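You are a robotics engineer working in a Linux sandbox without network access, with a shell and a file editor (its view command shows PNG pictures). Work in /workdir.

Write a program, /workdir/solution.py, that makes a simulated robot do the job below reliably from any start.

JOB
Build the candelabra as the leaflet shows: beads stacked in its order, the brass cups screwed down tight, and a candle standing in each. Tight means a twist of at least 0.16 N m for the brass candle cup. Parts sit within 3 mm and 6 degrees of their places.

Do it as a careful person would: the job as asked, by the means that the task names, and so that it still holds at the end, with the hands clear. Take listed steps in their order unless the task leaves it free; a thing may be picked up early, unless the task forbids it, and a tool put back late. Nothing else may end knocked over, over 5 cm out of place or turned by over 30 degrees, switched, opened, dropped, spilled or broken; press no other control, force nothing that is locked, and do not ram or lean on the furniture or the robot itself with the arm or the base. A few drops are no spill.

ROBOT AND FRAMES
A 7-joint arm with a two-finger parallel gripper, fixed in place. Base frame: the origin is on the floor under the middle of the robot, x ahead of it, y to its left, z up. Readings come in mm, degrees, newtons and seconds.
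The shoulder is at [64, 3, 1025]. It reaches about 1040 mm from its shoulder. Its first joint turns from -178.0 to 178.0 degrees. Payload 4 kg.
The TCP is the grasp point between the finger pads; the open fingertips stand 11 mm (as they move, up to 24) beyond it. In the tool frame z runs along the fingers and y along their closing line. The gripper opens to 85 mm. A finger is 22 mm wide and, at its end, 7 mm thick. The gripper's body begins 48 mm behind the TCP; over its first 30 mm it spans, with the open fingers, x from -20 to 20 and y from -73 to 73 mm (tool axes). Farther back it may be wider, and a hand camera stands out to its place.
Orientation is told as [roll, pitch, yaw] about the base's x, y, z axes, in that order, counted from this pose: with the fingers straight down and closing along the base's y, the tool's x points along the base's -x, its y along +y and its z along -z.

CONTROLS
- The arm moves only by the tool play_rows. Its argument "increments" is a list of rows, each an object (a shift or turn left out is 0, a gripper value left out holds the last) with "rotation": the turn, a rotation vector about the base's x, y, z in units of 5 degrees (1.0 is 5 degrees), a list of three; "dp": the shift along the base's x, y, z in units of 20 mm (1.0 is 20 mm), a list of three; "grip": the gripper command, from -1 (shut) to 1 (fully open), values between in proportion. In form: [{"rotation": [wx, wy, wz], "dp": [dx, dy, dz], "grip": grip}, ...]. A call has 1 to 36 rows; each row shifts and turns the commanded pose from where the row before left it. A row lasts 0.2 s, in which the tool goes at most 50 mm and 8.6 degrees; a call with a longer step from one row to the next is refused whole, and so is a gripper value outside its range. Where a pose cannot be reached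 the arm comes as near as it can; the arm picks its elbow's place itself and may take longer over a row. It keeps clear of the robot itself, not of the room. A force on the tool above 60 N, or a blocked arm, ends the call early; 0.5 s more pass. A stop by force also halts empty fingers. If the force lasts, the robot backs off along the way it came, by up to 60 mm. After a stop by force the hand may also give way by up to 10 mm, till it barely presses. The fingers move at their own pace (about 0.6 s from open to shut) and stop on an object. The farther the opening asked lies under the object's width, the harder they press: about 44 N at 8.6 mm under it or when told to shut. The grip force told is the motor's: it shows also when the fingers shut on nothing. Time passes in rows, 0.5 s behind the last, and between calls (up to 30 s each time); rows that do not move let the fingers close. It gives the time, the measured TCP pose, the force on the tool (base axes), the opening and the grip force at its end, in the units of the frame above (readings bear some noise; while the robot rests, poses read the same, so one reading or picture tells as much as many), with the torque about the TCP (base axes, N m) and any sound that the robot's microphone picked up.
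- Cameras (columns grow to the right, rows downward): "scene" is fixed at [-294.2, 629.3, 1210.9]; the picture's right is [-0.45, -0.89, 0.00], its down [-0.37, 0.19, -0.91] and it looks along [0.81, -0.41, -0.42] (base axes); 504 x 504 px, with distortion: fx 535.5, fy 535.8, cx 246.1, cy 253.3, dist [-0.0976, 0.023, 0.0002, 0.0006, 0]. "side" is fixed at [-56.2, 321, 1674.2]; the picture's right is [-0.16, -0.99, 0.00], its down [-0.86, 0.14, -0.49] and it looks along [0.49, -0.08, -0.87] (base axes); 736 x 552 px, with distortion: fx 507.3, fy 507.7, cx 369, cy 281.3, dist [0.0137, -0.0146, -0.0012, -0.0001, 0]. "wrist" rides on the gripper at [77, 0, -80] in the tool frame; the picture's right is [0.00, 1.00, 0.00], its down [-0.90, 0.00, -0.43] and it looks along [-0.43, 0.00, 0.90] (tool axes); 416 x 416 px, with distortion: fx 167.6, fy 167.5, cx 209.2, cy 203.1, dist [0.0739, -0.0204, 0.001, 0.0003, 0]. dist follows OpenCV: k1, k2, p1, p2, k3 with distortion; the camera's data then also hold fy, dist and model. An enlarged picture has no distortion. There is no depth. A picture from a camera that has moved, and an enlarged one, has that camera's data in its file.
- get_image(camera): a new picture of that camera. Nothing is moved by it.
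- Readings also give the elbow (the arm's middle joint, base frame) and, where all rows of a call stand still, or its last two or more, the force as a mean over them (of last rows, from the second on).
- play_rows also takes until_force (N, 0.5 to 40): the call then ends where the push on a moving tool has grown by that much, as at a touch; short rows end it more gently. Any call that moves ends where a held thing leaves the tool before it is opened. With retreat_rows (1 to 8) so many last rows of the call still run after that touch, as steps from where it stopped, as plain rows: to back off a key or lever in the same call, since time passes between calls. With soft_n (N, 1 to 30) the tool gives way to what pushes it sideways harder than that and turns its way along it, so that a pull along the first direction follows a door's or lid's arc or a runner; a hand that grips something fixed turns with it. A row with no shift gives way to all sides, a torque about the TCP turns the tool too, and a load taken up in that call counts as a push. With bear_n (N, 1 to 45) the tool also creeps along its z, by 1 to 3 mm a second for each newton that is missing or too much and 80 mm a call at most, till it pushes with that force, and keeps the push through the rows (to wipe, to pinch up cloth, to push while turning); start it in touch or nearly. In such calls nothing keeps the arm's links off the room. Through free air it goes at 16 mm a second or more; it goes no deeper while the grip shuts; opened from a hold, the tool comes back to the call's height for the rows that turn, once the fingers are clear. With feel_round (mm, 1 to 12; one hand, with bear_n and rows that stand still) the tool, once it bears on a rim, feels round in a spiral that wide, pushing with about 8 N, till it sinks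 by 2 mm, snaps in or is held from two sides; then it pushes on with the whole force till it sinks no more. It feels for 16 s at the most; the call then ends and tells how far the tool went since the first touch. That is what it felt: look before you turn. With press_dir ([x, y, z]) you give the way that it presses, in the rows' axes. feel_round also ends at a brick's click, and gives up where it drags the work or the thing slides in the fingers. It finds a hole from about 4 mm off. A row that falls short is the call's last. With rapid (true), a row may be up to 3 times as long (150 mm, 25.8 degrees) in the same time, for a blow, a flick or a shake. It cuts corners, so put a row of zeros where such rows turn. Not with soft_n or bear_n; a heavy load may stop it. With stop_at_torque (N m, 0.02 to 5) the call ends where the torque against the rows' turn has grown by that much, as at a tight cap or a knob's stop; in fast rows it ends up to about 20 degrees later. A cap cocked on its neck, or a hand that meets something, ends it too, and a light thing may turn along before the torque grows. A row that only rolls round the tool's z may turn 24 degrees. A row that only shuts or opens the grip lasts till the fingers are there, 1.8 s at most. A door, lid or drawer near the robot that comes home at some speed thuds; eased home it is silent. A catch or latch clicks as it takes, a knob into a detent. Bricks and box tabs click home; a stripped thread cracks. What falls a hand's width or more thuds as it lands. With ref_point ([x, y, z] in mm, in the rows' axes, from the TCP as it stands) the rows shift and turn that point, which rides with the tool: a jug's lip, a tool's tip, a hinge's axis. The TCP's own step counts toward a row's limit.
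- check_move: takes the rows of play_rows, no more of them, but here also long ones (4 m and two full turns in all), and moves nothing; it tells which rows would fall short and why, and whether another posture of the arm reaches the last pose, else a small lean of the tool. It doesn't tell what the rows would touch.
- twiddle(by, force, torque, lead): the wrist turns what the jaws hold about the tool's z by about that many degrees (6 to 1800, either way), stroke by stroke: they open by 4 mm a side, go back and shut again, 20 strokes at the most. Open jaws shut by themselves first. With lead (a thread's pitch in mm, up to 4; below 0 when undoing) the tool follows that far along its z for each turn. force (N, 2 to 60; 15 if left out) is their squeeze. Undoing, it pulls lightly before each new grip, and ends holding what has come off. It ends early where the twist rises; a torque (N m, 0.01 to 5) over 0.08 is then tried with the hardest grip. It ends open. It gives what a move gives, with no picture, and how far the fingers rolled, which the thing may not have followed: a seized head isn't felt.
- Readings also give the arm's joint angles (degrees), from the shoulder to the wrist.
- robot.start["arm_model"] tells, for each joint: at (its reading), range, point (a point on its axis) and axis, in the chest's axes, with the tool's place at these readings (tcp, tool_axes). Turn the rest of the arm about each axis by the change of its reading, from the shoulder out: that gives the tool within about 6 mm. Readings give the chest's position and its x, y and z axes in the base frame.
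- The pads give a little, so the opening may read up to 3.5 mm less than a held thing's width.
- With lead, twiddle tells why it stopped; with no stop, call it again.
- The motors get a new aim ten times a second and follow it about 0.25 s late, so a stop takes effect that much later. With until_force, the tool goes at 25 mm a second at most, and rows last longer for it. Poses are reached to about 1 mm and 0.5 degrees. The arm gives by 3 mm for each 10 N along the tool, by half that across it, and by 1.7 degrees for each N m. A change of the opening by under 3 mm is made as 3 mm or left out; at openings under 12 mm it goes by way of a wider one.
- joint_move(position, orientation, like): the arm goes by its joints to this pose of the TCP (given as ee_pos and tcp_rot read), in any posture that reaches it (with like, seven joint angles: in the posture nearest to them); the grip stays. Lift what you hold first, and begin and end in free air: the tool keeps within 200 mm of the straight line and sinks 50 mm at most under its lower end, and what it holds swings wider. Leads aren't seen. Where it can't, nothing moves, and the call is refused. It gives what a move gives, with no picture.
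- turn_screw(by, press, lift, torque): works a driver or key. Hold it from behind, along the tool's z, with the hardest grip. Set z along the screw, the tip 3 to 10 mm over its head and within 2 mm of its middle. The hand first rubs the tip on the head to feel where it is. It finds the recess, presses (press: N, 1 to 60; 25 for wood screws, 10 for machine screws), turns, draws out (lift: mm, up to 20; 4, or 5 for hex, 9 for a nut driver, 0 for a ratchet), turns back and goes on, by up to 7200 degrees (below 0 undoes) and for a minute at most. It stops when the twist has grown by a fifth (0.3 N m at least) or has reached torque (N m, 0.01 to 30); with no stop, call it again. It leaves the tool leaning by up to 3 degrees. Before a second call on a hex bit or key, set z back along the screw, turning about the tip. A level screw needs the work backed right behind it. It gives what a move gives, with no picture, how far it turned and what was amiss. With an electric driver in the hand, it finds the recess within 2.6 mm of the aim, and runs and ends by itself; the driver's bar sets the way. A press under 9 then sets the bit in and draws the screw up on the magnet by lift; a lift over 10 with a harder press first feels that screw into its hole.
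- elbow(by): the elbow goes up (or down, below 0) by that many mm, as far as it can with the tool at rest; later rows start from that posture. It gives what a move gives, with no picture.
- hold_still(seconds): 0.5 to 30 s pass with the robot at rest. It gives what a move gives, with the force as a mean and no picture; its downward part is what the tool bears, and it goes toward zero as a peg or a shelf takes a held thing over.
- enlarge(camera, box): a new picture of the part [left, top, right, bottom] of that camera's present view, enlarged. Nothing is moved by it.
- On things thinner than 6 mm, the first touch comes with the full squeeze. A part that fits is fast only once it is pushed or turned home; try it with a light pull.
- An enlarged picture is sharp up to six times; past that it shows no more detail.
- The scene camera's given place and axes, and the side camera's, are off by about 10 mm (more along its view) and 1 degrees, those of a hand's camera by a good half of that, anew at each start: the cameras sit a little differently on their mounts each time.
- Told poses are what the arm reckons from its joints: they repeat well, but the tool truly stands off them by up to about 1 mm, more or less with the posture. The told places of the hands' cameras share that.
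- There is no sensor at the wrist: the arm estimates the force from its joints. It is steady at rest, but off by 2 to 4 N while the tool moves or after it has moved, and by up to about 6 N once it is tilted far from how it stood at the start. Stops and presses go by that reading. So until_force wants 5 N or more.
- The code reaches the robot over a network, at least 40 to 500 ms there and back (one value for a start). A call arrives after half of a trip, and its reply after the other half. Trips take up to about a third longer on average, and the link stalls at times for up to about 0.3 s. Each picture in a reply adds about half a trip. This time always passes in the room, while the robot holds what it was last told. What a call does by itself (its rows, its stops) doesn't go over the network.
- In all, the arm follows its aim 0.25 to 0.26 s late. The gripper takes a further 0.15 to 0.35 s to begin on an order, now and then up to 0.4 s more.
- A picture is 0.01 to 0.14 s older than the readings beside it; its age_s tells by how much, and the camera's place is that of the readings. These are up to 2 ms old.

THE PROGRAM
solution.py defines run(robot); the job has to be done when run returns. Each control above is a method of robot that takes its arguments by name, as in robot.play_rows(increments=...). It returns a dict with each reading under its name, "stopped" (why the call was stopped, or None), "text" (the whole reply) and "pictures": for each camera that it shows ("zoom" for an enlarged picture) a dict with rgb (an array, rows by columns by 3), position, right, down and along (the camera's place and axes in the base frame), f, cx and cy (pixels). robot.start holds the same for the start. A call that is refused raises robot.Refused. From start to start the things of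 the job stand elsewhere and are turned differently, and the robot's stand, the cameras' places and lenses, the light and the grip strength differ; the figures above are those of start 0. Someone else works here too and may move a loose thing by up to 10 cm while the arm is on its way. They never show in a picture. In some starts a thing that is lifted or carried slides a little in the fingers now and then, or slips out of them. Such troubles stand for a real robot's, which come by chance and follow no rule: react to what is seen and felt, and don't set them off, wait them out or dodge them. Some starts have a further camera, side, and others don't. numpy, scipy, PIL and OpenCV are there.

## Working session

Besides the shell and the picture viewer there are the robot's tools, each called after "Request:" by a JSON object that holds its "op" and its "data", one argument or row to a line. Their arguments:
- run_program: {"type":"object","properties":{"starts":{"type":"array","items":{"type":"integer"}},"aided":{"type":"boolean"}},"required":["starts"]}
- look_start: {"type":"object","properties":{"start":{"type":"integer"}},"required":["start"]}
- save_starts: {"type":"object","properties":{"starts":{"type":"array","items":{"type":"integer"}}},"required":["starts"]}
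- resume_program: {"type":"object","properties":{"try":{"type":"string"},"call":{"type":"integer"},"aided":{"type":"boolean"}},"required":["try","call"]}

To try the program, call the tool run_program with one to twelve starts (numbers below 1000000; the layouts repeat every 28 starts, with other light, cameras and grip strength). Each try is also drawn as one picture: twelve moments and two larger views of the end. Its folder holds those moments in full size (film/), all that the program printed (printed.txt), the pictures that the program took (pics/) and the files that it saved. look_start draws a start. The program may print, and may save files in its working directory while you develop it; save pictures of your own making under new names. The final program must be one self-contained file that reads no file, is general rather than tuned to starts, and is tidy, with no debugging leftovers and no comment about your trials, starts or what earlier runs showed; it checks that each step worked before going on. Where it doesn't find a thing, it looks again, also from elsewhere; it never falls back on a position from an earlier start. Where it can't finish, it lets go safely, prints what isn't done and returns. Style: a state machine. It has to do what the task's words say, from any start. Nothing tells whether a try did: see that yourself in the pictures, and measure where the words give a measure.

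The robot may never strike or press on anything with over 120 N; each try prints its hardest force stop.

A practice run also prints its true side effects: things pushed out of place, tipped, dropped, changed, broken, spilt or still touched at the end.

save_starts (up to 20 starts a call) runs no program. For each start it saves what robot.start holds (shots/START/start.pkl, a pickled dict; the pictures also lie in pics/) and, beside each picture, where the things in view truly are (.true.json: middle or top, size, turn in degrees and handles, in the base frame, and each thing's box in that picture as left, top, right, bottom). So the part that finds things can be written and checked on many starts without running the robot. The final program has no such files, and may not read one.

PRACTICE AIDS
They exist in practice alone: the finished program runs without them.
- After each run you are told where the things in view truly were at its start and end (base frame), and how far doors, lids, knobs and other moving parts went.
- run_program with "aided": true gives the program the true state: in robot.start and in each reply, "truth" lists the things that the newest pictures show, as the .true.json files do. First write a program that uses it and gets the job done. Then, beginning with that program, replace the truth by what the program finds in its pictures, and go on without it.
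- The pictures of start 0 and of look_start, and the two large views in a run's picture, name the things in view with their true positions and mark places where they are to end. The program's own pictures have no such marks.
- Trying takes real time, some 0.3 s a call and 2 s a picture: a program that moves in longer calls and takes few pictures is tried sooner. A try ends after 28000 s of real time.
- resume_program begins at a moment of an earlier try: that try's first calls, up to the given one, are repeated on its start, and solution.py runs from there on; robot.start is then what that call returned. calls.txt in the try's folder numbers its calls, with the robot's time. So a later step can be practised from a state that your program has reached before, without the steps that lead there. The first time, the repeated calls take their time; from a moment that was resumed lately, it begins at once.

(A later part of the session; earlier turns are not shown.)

View /workdir/tmp/a.png

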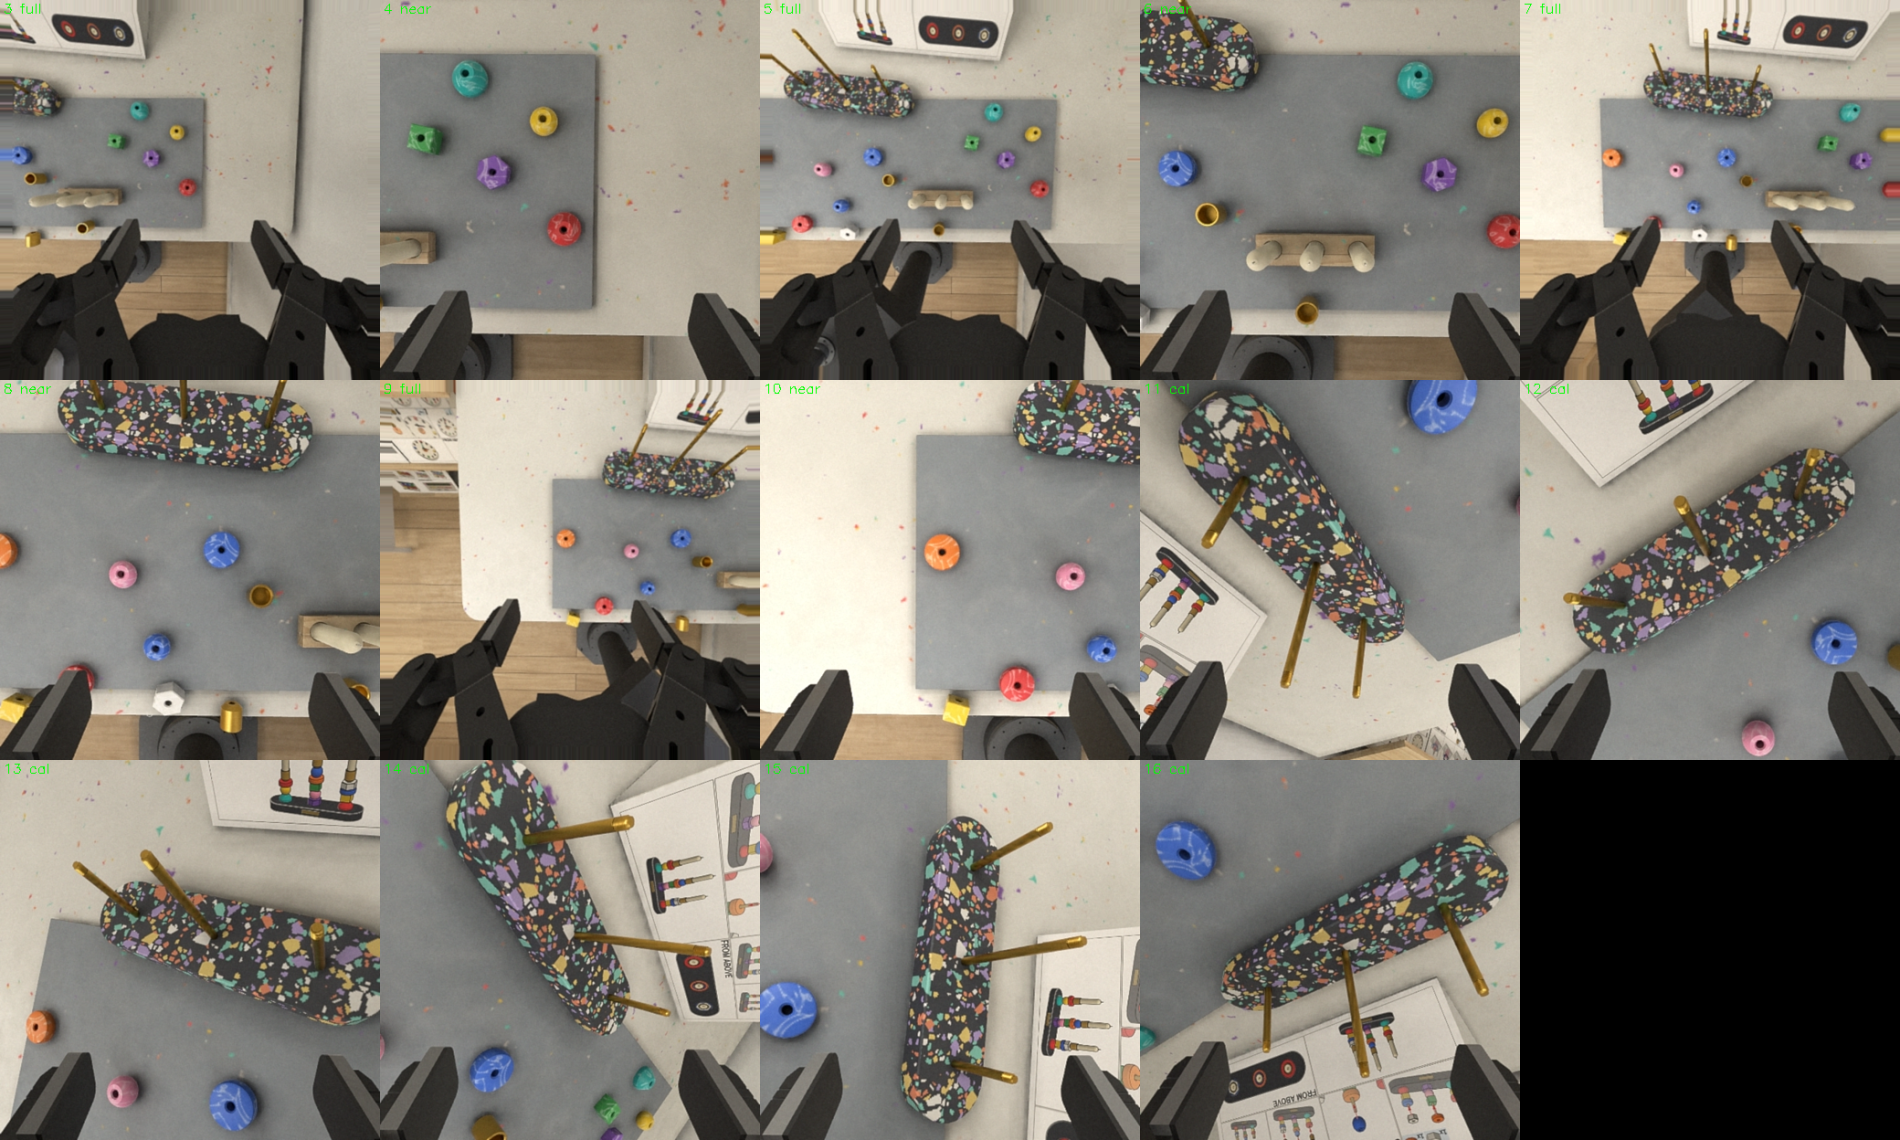

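```bash
cd /workdir; ls -la src dev tmp | head -120; cat src/a_geometry.py src/b_kit.py src/c_camera.py src/d_fit.py
```

```text
dev:
total 56
drwxr-xr-x 3 agent agent 4096 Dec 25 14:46 .
drwxr-xr-x 9 agent agent 4096 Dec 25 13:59 ..
drwxr-xr-x 2 agent agent 4096 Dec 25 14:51 __pycache__
-rw-r--r-- 1 agent agent 2819 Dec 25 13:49 cal0.py
-rw-r--r-- 1 agent agent 2680 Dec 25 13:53 cal1.py
-rw-r--r-- 1 agent agent 4823 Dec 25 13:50 ex.py
-rw-r--r-- 1 agent agent 2580 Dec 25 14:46 rig.py
-rw-r--r-- 1 agent agent  898 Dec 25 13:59 t1.py
-rw-r--r-- 1 agent agent  543 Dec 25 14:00 t2.py
-rw-r--r-- 1 agent agent 1507 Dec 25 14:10 t3.py
-rw-r--r-- 1 agent agent  790 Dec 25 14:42 t4.py
-rw-r--r-- 1 agent agent  904 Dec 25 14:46 t5.py
-rw-r--r-- 1 agent agent 1063 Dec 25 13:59 tools.py

src:
total 52
drwxr-xr-x 2 agent agent  4096 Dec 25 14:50 .
drwxr-xr-x 9 agent agent  4096 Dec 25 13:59 ..
-rw-r--r-- 1 agent agent  3012 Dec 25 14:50 a_geometry.py
-rw-r--r-- 1 agent agent  3613 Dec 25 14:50 b_kit.py
-rw-r--r-- 1 agent agent  4182 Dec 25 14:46 c_camera.py
-rw-r--r-- 1 agent agent  7484 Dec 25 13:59 d_fit.py
-rw-r--r-- 1 agent agent 10275 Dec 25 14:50 e_arm.py
-rw-r--r-- 1 agent agent  3957 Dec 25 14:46 f_charts.py
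-rw-r--r-- 1 agent agent  3951 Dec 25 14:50 g_world.py

tmp:
total 31276
drwxr-xr-x 3 agent agent    4096 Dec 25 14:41 .
drwxr-xr-x 9 agent agent    4096 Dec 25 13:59 ..
drwxr-xr-x 2 agent agent    4096 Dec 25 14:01 __pycache__
-rw-r--r-- 1 agent agent 3002019 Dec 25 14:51 a.png
-rw-r--r-- 1 agent agent  917842 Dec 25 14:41 b.png
-rw-r--r-- 1 agent agent     982 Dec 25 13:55 g.py
-rw-r--r-- 1 agent agent     460 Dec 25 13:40 mont.py
-rw-r--r-- 1 agent agent  705669 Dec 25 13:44 ref.png
-rw-r--r-- 1 agent agent 2084096 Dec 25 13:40 scene0.png
-rw-r--r-- 1 agent agent 2170668 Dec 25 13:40 scene12.png
-rw-r--r-- 1 agent agent 2273987 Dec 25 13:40 scene18.png
-rw-r--r-- 1 agent agent 1503639 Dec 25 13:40 scene24.png
-rw-r--r-- 1 agent agent 2268354 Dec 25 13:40 scene6.png
-rw-r--r-- 1 agent agent     447 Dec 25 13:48 showlog.py
-rw-r--r-- 1 agent agent 3529330 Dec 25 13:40 side0.png
-rw-r--r-- 1 agent agent 3719860 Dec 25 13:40 side12.png
-rw-r--r-- 1 agent agent 3606454 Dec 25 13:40 side18.png
-rw-r--r-- 1 agent agent 2422093 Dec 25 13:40 side24.png
-rw-r--r-- 1 agent agent 3769767 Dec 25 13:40 side6.png
"""Build the bead candelabra: thread the beads, screw on the cups, stand the candles in them.

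Everything is measured with the wrist camera, which the program calibrates on the patterned
base. Lengths are in mm and angles in radians unless a name says otherwise.
"""
import itertools
from dataclasses import dataclass, field

import cv2
import numpy as np
from scipy.optimize import least_squares
from scipy.spatial import cKDTree
from scipy.spatial.transform import Rotation

# ----------------------------------------------------------------------------- geometry

X_AXIS, Y_AXIS, UP = np.eye(3)
DEG = np.pi / 180


def norm(v):
    return np.linalg.norm(v, axis=-1)


def unit(v):
    v = np.asarray(v, float)
    return v / np.maximum(norm(v), 1e-12)[..., None]


def wrap(angle, period=2 * np.pi):
    return (angle + period / 2) % period - period / 2


def heading(angle):
    return np.array([np.cos(angle), np.sin(angle), 0.0])


def azimuth(v):
    return np.arctan2(v[1], v[0])


def angle_between(a, b):
    return np.arccos(np.clip(unit(a) @ unit(b), -1, 1))


def turn(vector):
    """The rotation matrix of a rotation vector."""
    return cv2.Rodrigues(np.asarray(vector, float))[0]


def turn_vector(R):
    return Rotation.from_matrix(R).as_rotvec()


def swing(a, b):
    """The shortest rotation that takes direction a to direction b."""
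    axis = np.cross(a, b)
    if norm(axis) < 1e-9:
        axis = np.cross(a, X_AXIS if abs(a[0]) < 0.9 else Y_AXIS)
    return turn(unit(axis) * angle_between(a, b))


class Pose:
    """A rigid placement: position p and rotation R."""

    def __init__(self, p=(0, 0, 0), R=None):
        self.p = np.array(p, float)
        self.R = np.eye(3) if R is None else R

    @property
    def axis(self):
        return self.R[:, 2]

    def __matmul__(self, other):
        return Pose(self.p + self.R @ other.p, self.R @ other.R)

    def inverse(self):
        return Pose(-self.R.T @ self.p, self.R.T)

    def apply(self, points):
        return np.asarray(points, float) @ self.R.T + self.p

    def local(self, points):
        return (np.asarray(points, float) - self.p) @ self.R

    def shifted(self, shift):
        return Pose(self.p + shift, self.R)

    def nudged(self, step):
        """Shifted by step[:3] and turned about its own position by step[3:]."""
        return Pose(self.p + step[:3], turn(step[3:]) @ self.R)

    def offset_from(self, other):
        return np.r_[self.p - other.p, turn_vector(self.R @ other.R.T)]


def ring(radius, z, count, phase=0.0):
    a = phase + np.arange(count) * 2 * np.pi / count
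    return np.c_[radius * np.cos(a), radius * np.sin(a), np.full(count, float(z))]


def grid(*axes):
    return np.stack(np.meshgrid(*axes, indexing="ij"), -1).reshape(-1, len(axes))


def spaced(low, high, step):
    return np.linspace(low, high, max(2, int(np.ceil(abs(high - low) / step)) + 1))


BOX_CORNERS = grid(*[[False, True]] * 3)


def ramp(x, low, high):
    return np.clip((x - low) / (high - low), 0, 1)


# ----------------------------------------------------------------------------- the kit

class Shape:
    """A convex part, given by its outline (radius, z) about its bore; sides > 0 makes a prism.

    holes are (radius, z, facing, dark) circles, seen from the end that they face.
    grip_band is the stretch of z where the jaws can take it.
    """

    def __init__(self, outline, grip_band, sides=0, holes=(), flips=True):
        self.outline = np.array(outline, float)
        self.grip_band, self.sides, self.holes, self.flips = grip_band, sides, holes, flips
        self.bottom, self.top = self.outline[0, 1], self.outline[-1, 1]
        self.width = 2 * self.outline[:, 0].max()
        count, phase = (sides, np.pi / sides) if sides else (40, 0.0)
        self.radius = self.width / 2 / np.cos(phase)
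        self.rings = [ring(r / np.cos(phase), z, count, phase) for r, z in self.outline]
        self.corners = np.concatenate(self.rings)
        self.size = norm(self.corners).max()
        self.skin = self.surface(4.0)

    def surface(self, step):
        """Points spread over the surface, as a round body."""
        points = []
        outline = np.r_[[[0, self.bottom]], self.outline * [2 * self.radius / self.width, 1], [[0, self.top]]]
        for a, b in zip(outline, outline[1:]):
            for t in spaced(0, 1, step / norm(b - a))[1:]:
                r, z = a + (b - a) * t
                points.append(ring(r, z, max(1, int(2 * np.pi * r / step))))
        return np.concatenate(points)


def bead_shape(outline, grip_band, sides=0, flips=True):
    depth = outline[-1][1] - 1.6
    return Shape(outline, grip_band, sides, [(4.6, depth, 1, True), (4.6, -depth, -1, True)], flips)


CONE = bead_shape([(21.2, -12), (22, -11), (22, -3.8), (11, 12)], (-11, -4), flips=False)
BALL = bead_shape([(np.sqrt(17.5 ** 2 - z * z), z) for z in np.linspace(-14, 14, 11)], (-3, 3))
DISC = bead_shape([(21.5, -8), (23, -3.5), (23, 3.5), (21.5, 8)], (-4, 4))
CUBE = bead_shape([(14, -13), (15, -12), (15, 12), (14, 13)], (-12, 12), 4)
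HEXAGON = bead_shape([(18, -10), (19, -9), (19, 9), (18, 10)], (-9, 9), 6)
CUP = Shape([(9, -17), (14.45, -11.5), (14.45, 16.4), (13.8, 17)], (-11, 16),
            holes=[(11.4, 16, 1, False), (4, -17, -1, True)], flips=False)
CANDLE = Shape([(10, -52), (11, -50.5), (11, 42), (8.6, 47), (3.3, 51.5)], (-50, 42), flips=False)

BEADS = {"cone": CONE, "ball": BALL, "disc": DISC, "cube": CUBE, "hexagon": HEXAGON}

# Each rod's place along the base and its height.
RODS = {"short": (-100.0, 75.0), "medium": (100.0, 93.0), "tall": (0.0, 125.0)}

# The leaflet's steps 2 to 6.
THREADING = [
    ("short", "teal", "cone"), ("tall", "purple", "hexagon"), ("medium", "red", "cone"),
    ("short", "yellow", "ball"), ("tall", "pink", "ball"), ("medium", "yellow", "cube"),
    ("short", "red", "disc"), ("tall", "green", "cube"), ("medium", "blue", "disc"),
    ("tall", "orange", "disc"), ("medium", "white", "hexagon"),
    ("tall", "blue", "ball"),
]

BASE_SIZE, BASE_HEIGHT = (310.0, 80.0), 32.0
MAT_SIZE, MAT_THICKNESS = (800.0, 340.0), 10.0
RACK_SIZE, RACK_HEIGHT, RACK_PITCH = (150.0, 36.0), 20.0, 55.0
TABLE_REACH = 610.0     # the hand keeps within this of the mat's middle, along the mat

# Hue in degrees, its tolerance, and the least saturation; white has no hue.
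COLOURS = {
    "red": (358, 9, 0.42), "orange": (22, 9, 0.45), "brass": (39, 13, 0.36), "yellow": (49, 9, 0.40),
    "green": (128, 22, 0.25), "teal": (178, 17, 0.28), "blue": (222, 14, 0.36),
    "purple": (270, 17, 0.25), "pink": (335, 13, 0.20), "wax": (45, 22, 0.10), "white": None,
}


# ----------------------------------------------------------------------------- pictures

class View:
    """One picture with the camera's pose; mount is the correction of that pose."""

    def __init__(self, picture, mount=None, balance=(1, 1, 1)):
        self.rgb = picture["rgb"]
        axes = np.array([picture["right"], picture["down"], picture["along"]], float).T
        self.told = Pose(picture["position"], Rotation.from_matrix(axes).as_matrix())
        self.pose = self.told @ mount if mount else self.told
        self.K = np.array([[picture["f"], 0, picture["cx"]],
                           [0, picture.get("fy", picture["f"]), picture["cy"]], [0, 0, 1.0]])
        if "dist" in picture:
            maps = cv2.initUndistortRectifyMap(self.K, np.asarray(picture["dist"], float), None, self.K,
                                               self.rgb.shape[1::-1], cv2.CV_32FC1)
            self.rgb = cv2.remap(self.rgb, *maps, cv2.INTER_CUBIC, borderMode=cv2.BORDER_REPLICATE)
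        self.focal, self.centre = np.diag(self.K)[:2], self.K[:2, 2]
        self.balance = np.float32(balance)
        self.tool, self.opening = None, None
        self._layers = {}

    def project(self, points):
        local = self.pose.local(points)
        return local[..., :2] / np.maximum(local[..., 2:], 1e-3) * self.focal + self.centre

    def scale_at(self, point):
        """Pixels per mm at this point."""
        return self.focal[0] / max(self.pose.local(point)[2], 1.0)

    def rays(self, pixels):
        flat = (np.asarray(pixels, float) - self.centre) / self.focal
        return unit(np.concatenate([flat, np.ones_like(flat[..., :1])], -1) @ self.pose.R.T)

    def on_plane(self, pixels, point, normal=UP):
        rays = self.rays(pixels)
        return self.pose.p + rays * ((point - self.pose.p) @ normal / (rays @ normal))[..., None]

    def inside(self, pixels, margin=2):
        height, width = self.rgb.shape[:2]
        u, v = pixels[..., 0], pixels[..., 1]
        return (u > margin) & (u < width - 1 - margin) & (v > margin) & (v < height - 1 - margin)

    def sees(self, pixels):
        """Which of these pixels (rows by columns by 2) lie in the picture and beside the hand."""
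        return self.inside(pixels, 8) & (sample(self.hand_mask(), pixels) == 0)

    def hand_mask(self):
        """The pixels that the robot's own hand covers."""
        if "hand" not in self._layers:
            mask = np.zeros(self.rgb.shape[:2], np.uint8)
            for low, high in hand_boxes(self.opening)[:-3] if self.tool else ():
                corners = self.tool.apply(grid(*zip(low - 1.5, high + 1.5)))
                pixels = np.clip(self.project(corners), -8000, 8000).astype(np.int32)
                cv2.fillConvexPoly(mask, cv2.convexHull(pixels), 1)
            self._layers["hand"] = mask
        return self._layers["hand"]

    def smooth(self):
        """The white-balanced, lightly smoothed picture, from 0 to about 1."""
        if "smooth" not in self._layers:
            image = self.rgb.astype(np.float32) * (self.balance / 255)
            self._layers["smooth"] = cv2.GaussianBlur(image, (0, 0), 0.8)
        return self._layers["smooth"]

    def likeness(self, colour):
        """How well each pixel matches the named colour, from 0 to 1."""
        if colour not in self._layers:
            hue, saturation, value = cv2.split(cv2.cvtColor(self.smooth(), cv2.COLOR_RGB2HSV))
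            if COLOURS[colour] is None:
                match = ramp(saturation, 0.20, 0.12) * ramp(value, 0.35, 0.55)
            else:
                middle, spread, least = COLOURS[colour]
                match = (ramp(abs(wrap(hue - middle, 360)), 1.5 * spread, spread)
                         * ramp(saturation, 0.7 * least, least) * ramp(value, 0.08, 0.16))
            self._layers[colour] = match.astype(np.float32)
        return self._layers[colour]

    def sample(self, image, points):
        """The image's values where these world points (rows by columns by 3) are seen."""
        return sample(image, self.project(points))


def sample(image, pixels):
    return cv2.remap(image, pixels.astype(np.float32), None, cv2.INTER_LINEAR)


# ----------------------------------------------------------------------------- fitting shapes to edges

OUTLINE, BORE, CREASE = range(3)


@dataclass
class Fit:
    pose: Pose
    score: float      # evidence for this pose, to compare it with others
    support: float    # the share of the visible outline that lies on an edge of the right colour


def model_edges(shape, pose, view, step, creases):
    """Points on the edges that the view should show: 3D points, outward pixel normals, kinds."""
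    corners = pose.apply(shape.corners)
    hull = corners[cv2.convexHull(view.project(corners).astype(np.float32), returnPoints=False)[:, 0]]
    hull = np.r_[hull, hull[:1]]
    pixels = view.project(hull)
    run = np.r_[0, np.cumsum(norm(np.diff(pixels, axis=0)))]
    count = int(np.clip(run[-1] / view.scale_at(pose.p) / step, 12, 200))
    at = (np.arange(count) + 0.5) * run[-1] / count
    i = np.searchsorted(run, at) - 1
    along = hull[i + 1] - hull[i]
    parts = [(hull[i] + along * ((at - run[i]) / (run[i + 1] - run[i]))[:, None], along, OUTLINE)]
    eye = pose.local(view.pose.p)
    for radius, z, facing, dark in shape.holes:
        sight = unit(eye - z * UP)
        if sight[2] * facing > 0.35:
            points = ring(radius, z, int(np.clip(2 * np.pi * radius / step * 1.5, 10, 60)))
            if dark and sight[2] * facing < 0.7:
                points = points[points[:, :2] @ sight[:2] < 0.4 * radius]
            along = np.cross(UP, points) * -np.sign(sight[2])
            parts.append((pose.apply(points), along @ pose.R.T, BORE if dark else CREASE))
    if creases:
        parts += [(pose.apply(p), a @ pose.R.T, CREASE) for p, a in prism_creases(shape, eye, step)]
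    points = np.concatenate([p[0] for p in parts])
    tangents = unit(view.project(points + 0.01 * unit(np.concatenate([p[1] for p in parts]))) - view.project(points))
    kinds = np.concatenate([np.full(len(p[0]), p[2]) for p in parts])
    return points, tangents[:, ::-1] * [1, -1], kinds


def prism_creases(shape, eye, step):
    """The edges between those faces of a prism that both look toward the eye."""
    lower, upper = (shape.rings[0] + shape.rings[1]) / 2, (shape.rings[-1] + shape.rings[-2]) / 2
    normals = ring(1, 0, shape.sides)
    seen = np.einsum("ij,ij->i", normals, unit(eye - normals * shape.width / 2)) > 0.12
    rim = upper if eye[2] > 0 else lower
    lines = [(rim[k - 1], rim[k]) for k in range(shape.sides) if seen[k] and abs(eye[2]) > shape.top + 10]
    lines += [(lower[k - 1], upper[k - 1]) for k in range(shape.sides) if seen[k] and seen[k - 1]]
    for a, b in lines:
        t = spaced(0.12, 0.88, step / norm(b - a))[:, None]
        yield a + (b - a) * t, np.tile(b - a, (len(t), 1))


def edge_responses(view, colour, pixels, normals, kinds, offsets):
    """How much each place along each normal looks like the edge that is sought there."""
    spots = pixels[:, None] + normals[:, None] * np.r_[offsets[0] + np.arange(-4, 0) * (offsets[1] - offsets[0]),
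                                                        offsets,
                                                        offsets[-1] + np.arange(1, 5) * (offsets[1] - offsets[0])
                                                        ][None, :, None]
    rgb, like = sample(view.smooth(), spots), sample(view.likeness(colour), spots)
    grey = rgb.mean(-1)
    contrast = norm(rgb[:, 5:-3] - rgb[:, 3:-5]) / (grey[:, 5:-3] + grey[:, 3:-5] + 0.3)

    def sides(x):
        return (x[:, :-8] + x[:, 1:-7] + x[:, 2:-6]) / 3, (x[:, 8:] + x[:, 7:-1] + x[:, 6:-2]) / 3

    (like_in, like_out), (grey_in, grey_out) = sides(like), sides(grey)
    pale = colour in ("white", "wax")
    outline = like_in * (1 - like_out * (0.35 if pale else 0.9))
    bore = ramp(grey_in / (grey_out + 0.02), 0.92, 0.6) * (0.3 + 0.7 * like_out)
    gate = np.choose(kinds[:, None], [outline, bore, 0.7 * np.minimum(like_in, like_out)])
    return gate * contrast / (contrast + (0.03 if pale else 0.08)), contrast


def edge_terms(shape, colour, pose, view, reach, hidden):
    """Per edge point: its miss in mm, its weight, its derivative by the pose, and how well it sits."""
    step = 2.0 if reach < 2 else 4.0
    points, normals, kinds = model_edges(shape, pose, view, step, colour == "white" and shape.sides)
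    pixels = view.project(points)
    keep = view.inside(pixels, 5)
    if hidden:
        keep &= ~hidden(view, points)
    if keep.sum() < 4:
        return None
    points, normals, kinds, pixels = points[keep], normals[keep], kinds[keep], pixels[keep]
    scale = view.scale_at(pose.p)
    pitch = max(1.0, reach * scale / 14)
    half = int(np.ceil(reach * scale / pitch)) + 1
    offsets = np.arange(-half, half + 1) * pitch
    response, contrast = edge_responses(view, colour, pixels, normals, kinds, offsets)
    peaks = (contrast[:, 1:-1] >= contrast[:, :-2]) & (contrast[:, 1:-1] >= contrast[:, 2:])
    response = response[:, 1:-1] * peaks
    best = np.argmax(response * np.exp(-0.5 * (offsets[1:-1] / (reach * scale)) ** 2), 1)
    rows = np.arange(len(best))
    a, b, c = (contrast[rows, best + k] for k in range(3))
    miss = (offsets[best + 1] + pitch * np.clip(0.5 * (c - a) / (2 * b - a - c + 1e-9), -0.5, 0.5)) / scale
    strength = response[rows, best]
    local = view.pose.local(points)
    slope = np.c_[normals, -np.einsum("ij,ij->i", normals, local[:, :2] / local[:, 2:])] @ view.pose.R.T
    slope *= (view.focal[0] / scale / local[:, 2])[:, None]
    jacobian = np.c_[slope, np.cross(points - pose.p, slope)]
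    tolerance = max(0.3 * reach, 0.6 / scale)
    weight = step * strength / (1 + (miss / tolerance) ** 2)
    sits = strength * np.exp(-0.5 * (miss / (1.5 * tolerance)) ** 2)
    return miss, weight, jacobian, sits, kinds, step


def refine(shape, colour, pose, views, reaches, prior=None, hidden=None):
    """Slide the shape onto the pictures' edges, searching as far as each reach in turn.

    prior is (pose, 6 x 6 stiffness); hidden(view, points) tells which points can't be seen.
    """
    damping = np.diag([0.3] * 3 + [0.6 * shape.size ** 2] * 3)
    score = support = 0.0
    for reach in reaches:
        terms = [t for t in (edge_terms(shape, colour, pose, v, reach, hidden) for v in views) if t]
        if not terms:
            return Fit(pose, -np.inf, 0.0)
        miss, weight, jacobian, sits, kinds = (np.concatenate(x) for x in list(zip(*terms))[:5])
        normal = jacobian.T @ (jacobian * weight[:, None]) + damping * min(1.0, reach / 3)
        pull = jacobian.T @ (weight * miss)
        if prior:
            normal = normal + prior[1]
            pull = pull - prior[1] @ pose.offset_from(prior[0])
        pose = pose.nudged(np.linalg.solve(normal, pull))
        support = np.mean(ramp(sits[kinds == OUTLINE], 0.1, 0.4)) if (kinds == OUTLINE).any() else 0.0
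        score = terms[0][5] * np.sum((sits - 0.2) * np.choose(kinds, [1.0, 1.5, 0.7])) / len(views)
    return Fit(pose, score, support)


def best_fit(shape, colour, guesses, views, prior=None, hidden=None, reach=6.0):
    """Refine all guesses roughly and the most promising ones finely."""
    rough = [refine(shape, colour, g, views, (reach, reach, 4, 3, 2, 2), prior and prior(g), hidden) for g in guesses]
    rough.sort(key=lambda fit: -fit.score)
    fine = [refine(shape, colour, fit.pose, views, (2, 1.5, 1.5, 1, 1, 0.8, 0.8), prior and prior(fit.pose), hidden)
            for fit in rough[:4]]
    return max(fine, key=lambda fit: fit.score)
```

```bash
cd /workdir; cat src/e_arm.py src/f_charts.py
```

```text
# ----------------------------------------------------------------------------- the arm and its hand

TOOL_DOWN = np.diag([-1.0, 1.0, -1.0])
CAMERA_LEAN = 25.48 * DEG
CAMERA = Pose([76.95, 0, -79.6], np.array([[0, 1, 0], [-np.cos(CAMERA_LEAN), 0, -np.sin(CAMERA_LEAN)],
                                           [-np.sin(CAMERA_LEAN), 0, np.cos(CAMERA_LEAN)]]).T)
FULL_OPENING = 85.0
FELL_SHORT = "the move fell short"


def fingertip(opening):
    """How far the fingertips stand beyond the TCP."""
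    return np.sqrt(57.5 ** 2 - (opening / 2 - 5.5) ** 2) - 33


def hand_boxes(opening):
    """The hand as (low, high) boxes in the tool frame; the last three lie behind the camera."""
    inner, tip = opening / 2, fingertip(opening)
    finger = [((-11, inner, tip - 38), (11, inner + 7.5, tip)),
              ((-8, inner + 7, tip - 38), (8, inner + 14, tip - 6)),
              ((-14, inner - 1, tip - 55), (14, inner + 32, tip - 38)),
              ((-20, min(inner, 10), -102), (20, max(inner + 32, 56 + 0.2 * opening), tip - 55 - 0.12 * opening))]
    mirrored = [((a[0], -b[1], a[2]), (b[0], -a[1], b[2])) for a, b in finger]
    body = [((-20, -40, -102), (20, 40, -48)),
            ((-55, -19, -126), (-28, 19, -79)),
            ((-42, -42, -320), (42, 42, -100)),
            ((62, -15, -120), (100, 15, -78)),
            ((30, -46, -170), (80, 46, -108))]
    return [(np.array(a, float), np.array(b, float)) for a, b in finger + mirrored + body]


def tool_rotation(camera_side, lean=0.0):
    """The tool pointing down with its camera toward camera_side, then leaned so that the camera rises."""
    return turn(UP * (camera_side - np.pi)) @ TOOL_DOWN @ turn(Y_AXIS * lean)


class Trouble(Exception):
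    """A step did not go as planned."""


class Arm:
    """Moves and readings, and a model of what the arm can reach with its elbow up."""

    def __init__(self, robot):
        self.robot = robot
        start, model = robot.start, robot.start["arm_model"]
        points = np.array(model["point"])
        self.shoulder = np.array(start["chest position"]) + [points[0, 0], points[0, 1], points[1, 2]]
        self.upper, self.lower = norm(points[3] - points[1]), norm(points[5] - points[3])
        self.hand = norm(model["tcp"] - points[5])
        self.lens = start["pictures"]["wrist"]
        self.mount, self.balance = Pose(), np.ones(3)
        self.read(start)

    def read(self, reply):
        """Take over a reply's readings; aim is the commanded pose, tool the measured one."""
        turned = Rotation.from_euler("xyz", reply["tcp_rot"], degrees=True).as_matrix()
        self.aim = self.tool = Pose(reply["ee_pos"], turned @ TOOL_DOWN)
        self.joints = np.array(reply["joint angles"]) * DEG
        self.opening = reply["grip_width"]
        return reply

    def posture(self, tool):
        """The joint angles for this pose, or None where the wrist is out of reach."""
        wrist = tool.p - self.hand * tool.axis - self.shoulder
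        span = norm(wrist)
        if not 270 < span < self.upper + self.lower - 8:
            return None
        elbow = np.arccos((span ** 2 - self.upper ** 2 - self.lower ** 2) / (2 * self.upper * self.lower))
        lift = np.arctan2(norm(wrist[:2]), wrist[2]) - np.arctan2(
            self.lower * np.sin(elbow), self.upper + self.lower * np.cos(elbow))
        M = (turn(UP * azimuth(wrist)) @ turn(Y_AXIS * (lift + elbow))).T @ tool.R
        return np.array([azimuth(wrist), lift, 0, elbow, -np.arctan2(M[1, 2], M[0, 2]),
                         np.arccos(np.clip(M[2, 2], -1, 1)), -np.arctan2(-M[2, 1], M[2, 0])])

    def reaches(self, tool, roll=142 * DEG):
        q = self.posture(tool)
        return (q is not None and q[1] > -12 * DEG and abs(q[4]) < 90 * DEG
                and 15 * DEG < q[5] < 110 * DEG and abs(q[6]) < roll)

    def within_reach(self, tool):
        """This pose, leaned toward or away from the robot as little as it takes; None if that is no help."""
        hinge = np.cross(unit((tool.p - self.shoulder) * [1, 1, 0]), UP)
        for degrees in sorted(range(-40, 41), key=abs):
            leaned = Pose(tool.p, turn(hinge * degrees * DEG) @ tool.R)
            if self.reaches(leaned, np.pi):
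                return leaned
        return None

    def coordinates(self, tool, roll=0.0):
        """Position, lean (two values) and a spin that doesn't wrap within the last joint's range."""
        lean = swing(-UP, tool.axis)
        facing = azimuth(tool.p - self.shoulder - self.hand * tool.axis) + roll
        return np.r_[tool.p, turn_vector(lean)[:2], facing + wrap(azimuth(lean.T @ tool.R[:, 0]) - facing)]

    def leg(self, a, b):
        """The poses from coordinates a to b, or None where one is out of reach."""
        count = int(max(norm(b[:3] - a[:3]) / 42, (norm(b[3:5] - a[3:5]) + abs(b[5] - a[5])) / (8 * DEG))) + 1
        poses = [self.within_reach(Pose(c[:3], turn([c[3], c[4], 0]) @ tool_rotation(c[5])))
                 for c in np.linspace(a, b, count + 1)[1:]]
        return poses if all(poses) else None

    def route(self, goal, room):
        """The lowest way to goal (up, across, down) on which room(pose), the clearance, is enough."""
        a, b = self.coordinates(self.aim, self.joints[6]), self.coordinates(goal)
        tight = min(room(self.aim), room(goal), 4.0) - 1.5
        wanted = 22.0 if norm(b[:3] - a[:3]) > 40 or norm(b[3:] - a[3:]) > 20 * DEG else tight
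        best, best_room = None, tight
        for height in min(a[2], b[2]) + np.arange(0, 400, 25):
            over_a, over_b = (np.r_[c[:2], max(c[2], height), c[3:]] for c in (a, b))
            rise = self.leg(a, over_a) if height > a[2] else []
            sink = self.leg(over_b, b) if height > b[2] else []
            across = self.leg(over_a, over_b)
            if None in (rise, across, sink):
                continue
            least = min(map(room, (rise or [self.aim])[-1:] + across))
            if least > best_room and all(room(pose) > tight for pose in rise + sink):
                best, best_room = rise + rise[-1:] + across + across[-1:] * bool(sink) + sink, least
                if least >= wanted:
                    break
        if best is None:
            raise Trouble("no free way")
        return best

    def play(self, poses, opening=None, step=45.0, **options):
        """Go through these poses; returns why a stop ended the move early, or None."""
        path = [self.aim]
        for pose in poses:
            offset, start = pose.offset_from(path[-1]), path[-1]
            count = int(max(norm(offset[:3]) / step, norm(offset[3:]) / (8.3 * DEG))) + 1
            path += [start.nudged(offset * (k + 1) / count) for k in range(count)]
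        for first in range(1, len(path), 36):
            chunk = [self.aim] + path[first:first + 36]
            offsets = [b.offset_from(a) for a, b in zip(chunk, chunk[1:])]
            rows = [{"dp": (o[:3] / 20).tolist(), "rotation": (o[3:] / (5 * DEG)).tolist()} for o in offsets]
            if opening is not None:
                rows[0]["grip"] = float(np.clip(2 * opening / FULL_OPENING - 1, -1, 1))
            reply = self.read(self.robot.play_rows(increments=rows, **options))
            if reply["stopped"]:
                return reply["stopped"]
            if any(key.startswith("out of reach") for key in reply):
                return FELL_SHORT
            miss = self.tool.offset_from(chunk[-1])
            self.aim = chunk[-1].nudged(0.25 * miss) if norm(miss[:3]) < 2.5 else chunk[-1]
        return None

    def move(self, pose, opening=None, step=25.0):
        """A straight move that has to run to its end."""
        stop = self.play([pose], opening, step)
        if stop:
            raise Trouble(stop)

    def touch(self, pose, force, step=4.0):
        """A straight move that ends at a touch; tells whether it did."""
        stop = self.play([pose], step=step, until_force=force)
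        if stop and "force" not in stop:
            raise Trouble(stop)
        return stop is not None

    def travel(self, goal, room, opening=None):
        for _ in range(3):
            self.raise_elbow(35 * DEG)
            stop = self.play(self.route(goal, room), opening)
            if stop is None:
                return
            if stop != FELL_SHORT:
                break
            self.raise_elbow(0.0)
        raise Trouble(stop)

    def raise_elbow(self, slack):
        """Bring the elbow back on top once it has drifted aside by more than slack."""
        if abs(self.joints[2] * np.sin(self.joints[3])) > slack:
            self.read(self.robot.elbow(by=250))

    def jump(self, goal):
        """Go to goal by the joints, in the usual posture; tells whether that was possible."""
        angles = Rotation.from_matrix(goal.R @ TOOL_DOWN).as_euler("xyz", degrees=True)
        try:
            self.read(self.robot.joint_move(position=goal.p.tolist(), orientation=angles.tolist(),
                                            like=(self.posture(goal) / DEG).tolist()))
        except self.robot.Refused:
            return False
        return norm(self.tool.p - goal.p) < 10

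    def jaws(self, opening):
        self.play([self.aim], opening)

    def picture(self, point=None, radius=None):
        """A wrist picture; enlarged to the given radius round point, if there is one."""
        if point is None:
            picture = self.robot.get_image(camera="wrist")["pictures"]["wrist"]
        else:
            lens, side = self.lens, self.lens["rgb"].shape[0]
            local = (self.tool @ CAMERA @ self.mount).local(point)
            flat = local[:2] / local[2]
            k1, k2 = lens["dist"][:2]
            middle = [lens["cx"], lens["cy"]] + lens["f"] * flat * (1 + k1 * flat @ flat + k2 * (flat @ flat) ** 2)
            half = np.clip(lens["f"] * radius / local[2] * (1 + 0.5 * flat @ flat), side / 12, side / 2)
            middle = np.clip(middle, half, side - half)
            box = np.round(np.r_[middle - half, middle + half]).astype(int).tolist()
            picture = self.robot.enlarge(camera="wrist", box=box)["pictures"]["zoom"]
        view = View(picture, self.mount, self.balance)
        view.tool, view.opening = view.told @ CAMERA.inverse(), self.opening
        return view


# ----------------------------------------------------------------------------- charts of the table

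class Chart:
    """A square grid in the xy plane of a pose, on which pictures are laid."""

    def __init__(self, pose, half, step):
        self.pose, self.half, self.step = pose, half, step
        ticks = np.arange(-half, half + step / 2, step)
        x, y = np.meshgrid(ticks, ticks)
        self.points = pose.apply(np.dstack([x, y, np.zeros_like(x)]))

    def point(self, cells):
        flat = np.asarray(cells, float) * self.step - self.half
        return self.pose.apply(np.concatenate([flat, np.zeros_like(flat[..., :1])], -1))

    def blend(self, views, feature):
        """The mean of feature(view) over the views that see each cell, and their number."""
        total, count = 0.0, 0.0
        for view in views:
            pixels = view.project(self.points)
            seen = view.sees(pixels)
            total, count = total + seen * sample(feature(view), pixels), count + seen
        return np.float32(total / np.maximum(count, 1)), count

    def best_rectangle(self, image, size, band, yaws):
        """The pose and the contrast of the rectangle that stands out most from a band round it."""
        reach = int((norm(size) / 2 + 1.5 * band) / self.step)
        x, y = np.meshgrid(*[np.arange(-reach, reach + 1) * self.step] * 2)
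        best = None
        for yaw in yaws:
            along, across = x * np.cos(yaw) + y * np.sin(yaw), y * np.cos(yaw) - x * np.sin(yaw)
            beyond = np.maximum(abs(along) - size[0] / 2, abs(across) - size[1] / 2)
            inner = ramp(beyond, self.step / 2, -self.step / 2)
            outer = ramp(beyond, band + self.step / 2, band - self.step / 2) - inner
            kernel = np.float32(inner / inner.sum() - outer / outer.sum())
            _, score, _, cell = cv2.minMaxLoc(cv2.filter2D(image, -1, kernel, borderType=cv2.BORDER_CONSTANT))
            if best is None or score > best[1]:
                best = Pose(self.point(cell), self.pose.R @ turn(UP * yaw)), score
        return best


def white_balance(views):
    """The gains that make the bright, plain surfaces in these pictures grey."""
    pixels = np.concatenate([view.rgb[::4, ::4].reshape(-1, 3) for view in views]).astype(float)
    brightest = pixels.max(1)
    plain = (pixels.min(1) > 0.72 * brightest) & (brightest < 250) & (brightest > np.percentile(brightest, 65))
    white = np.median(pixels[plain], 0)
    return white.mean() / white


def shade(view):
    """Each pixel's brightness as a share of the picture's white."""
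    grey = view.smooth().mean(-1)
    return grey / np.percentile(grey[::4, ::4], 93)


def speckle(view):
    """High on the base's dark terrazzo."""
    grey = shade(view)
    mean = cv2.GaussianBlur(grey, (0, 0), 2.5)
    grain = cv2.GaussianBlur(norm(view.smooth() - cv2.GaussianBlur(view.smooth(), (0, 0), 1.5)), (0, 0), 1.5)
    return np.float32(ramp(grain / (mean + 0.05), 0.02, 0.08) * ramp(mean, 0.65, 0.5) * ramp(mean, 0.1, 0.2))


def matness(view):
    """High on the blue-grey mat."""
    grey, rgb = shade(view), view.smooth() + 0.01
    blueness = rgb[..., 2] / rgb[..., 0]
    return np.float32(ramp(grey, 0.88, 0.72) * ramp(grey, 0.18, 0.3) * ramp(blueness, 0.88, 1.0))


def colourfulness(view):
    rgb = view.smooth()
    chroma = rgb.max(-1) - rgb.min(-1)
    return cv2.GaussianBlur(chroma, (0, 0), 2) - cv2.GaussianBlur(chroma, (0, 0), 6)


def clutter_height(views, centre):
    """The height at which the coloured things in different pictures fall on each other."""
    def agreement(z):
        chart = Chart(Pose([centre[0], centre[1], z]), 1000, 10)
        layers = [chart.blend([view], features.get)[0] for view in views]
        return sum(np.sum(a * b) for a, b in itertools.combinations(layers, 2))

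    features = {view: colourfulness(view) for view in views}
    return max(np.arange(centre[2] - 450, centre[2] - 100, 8), key=agreement)
```

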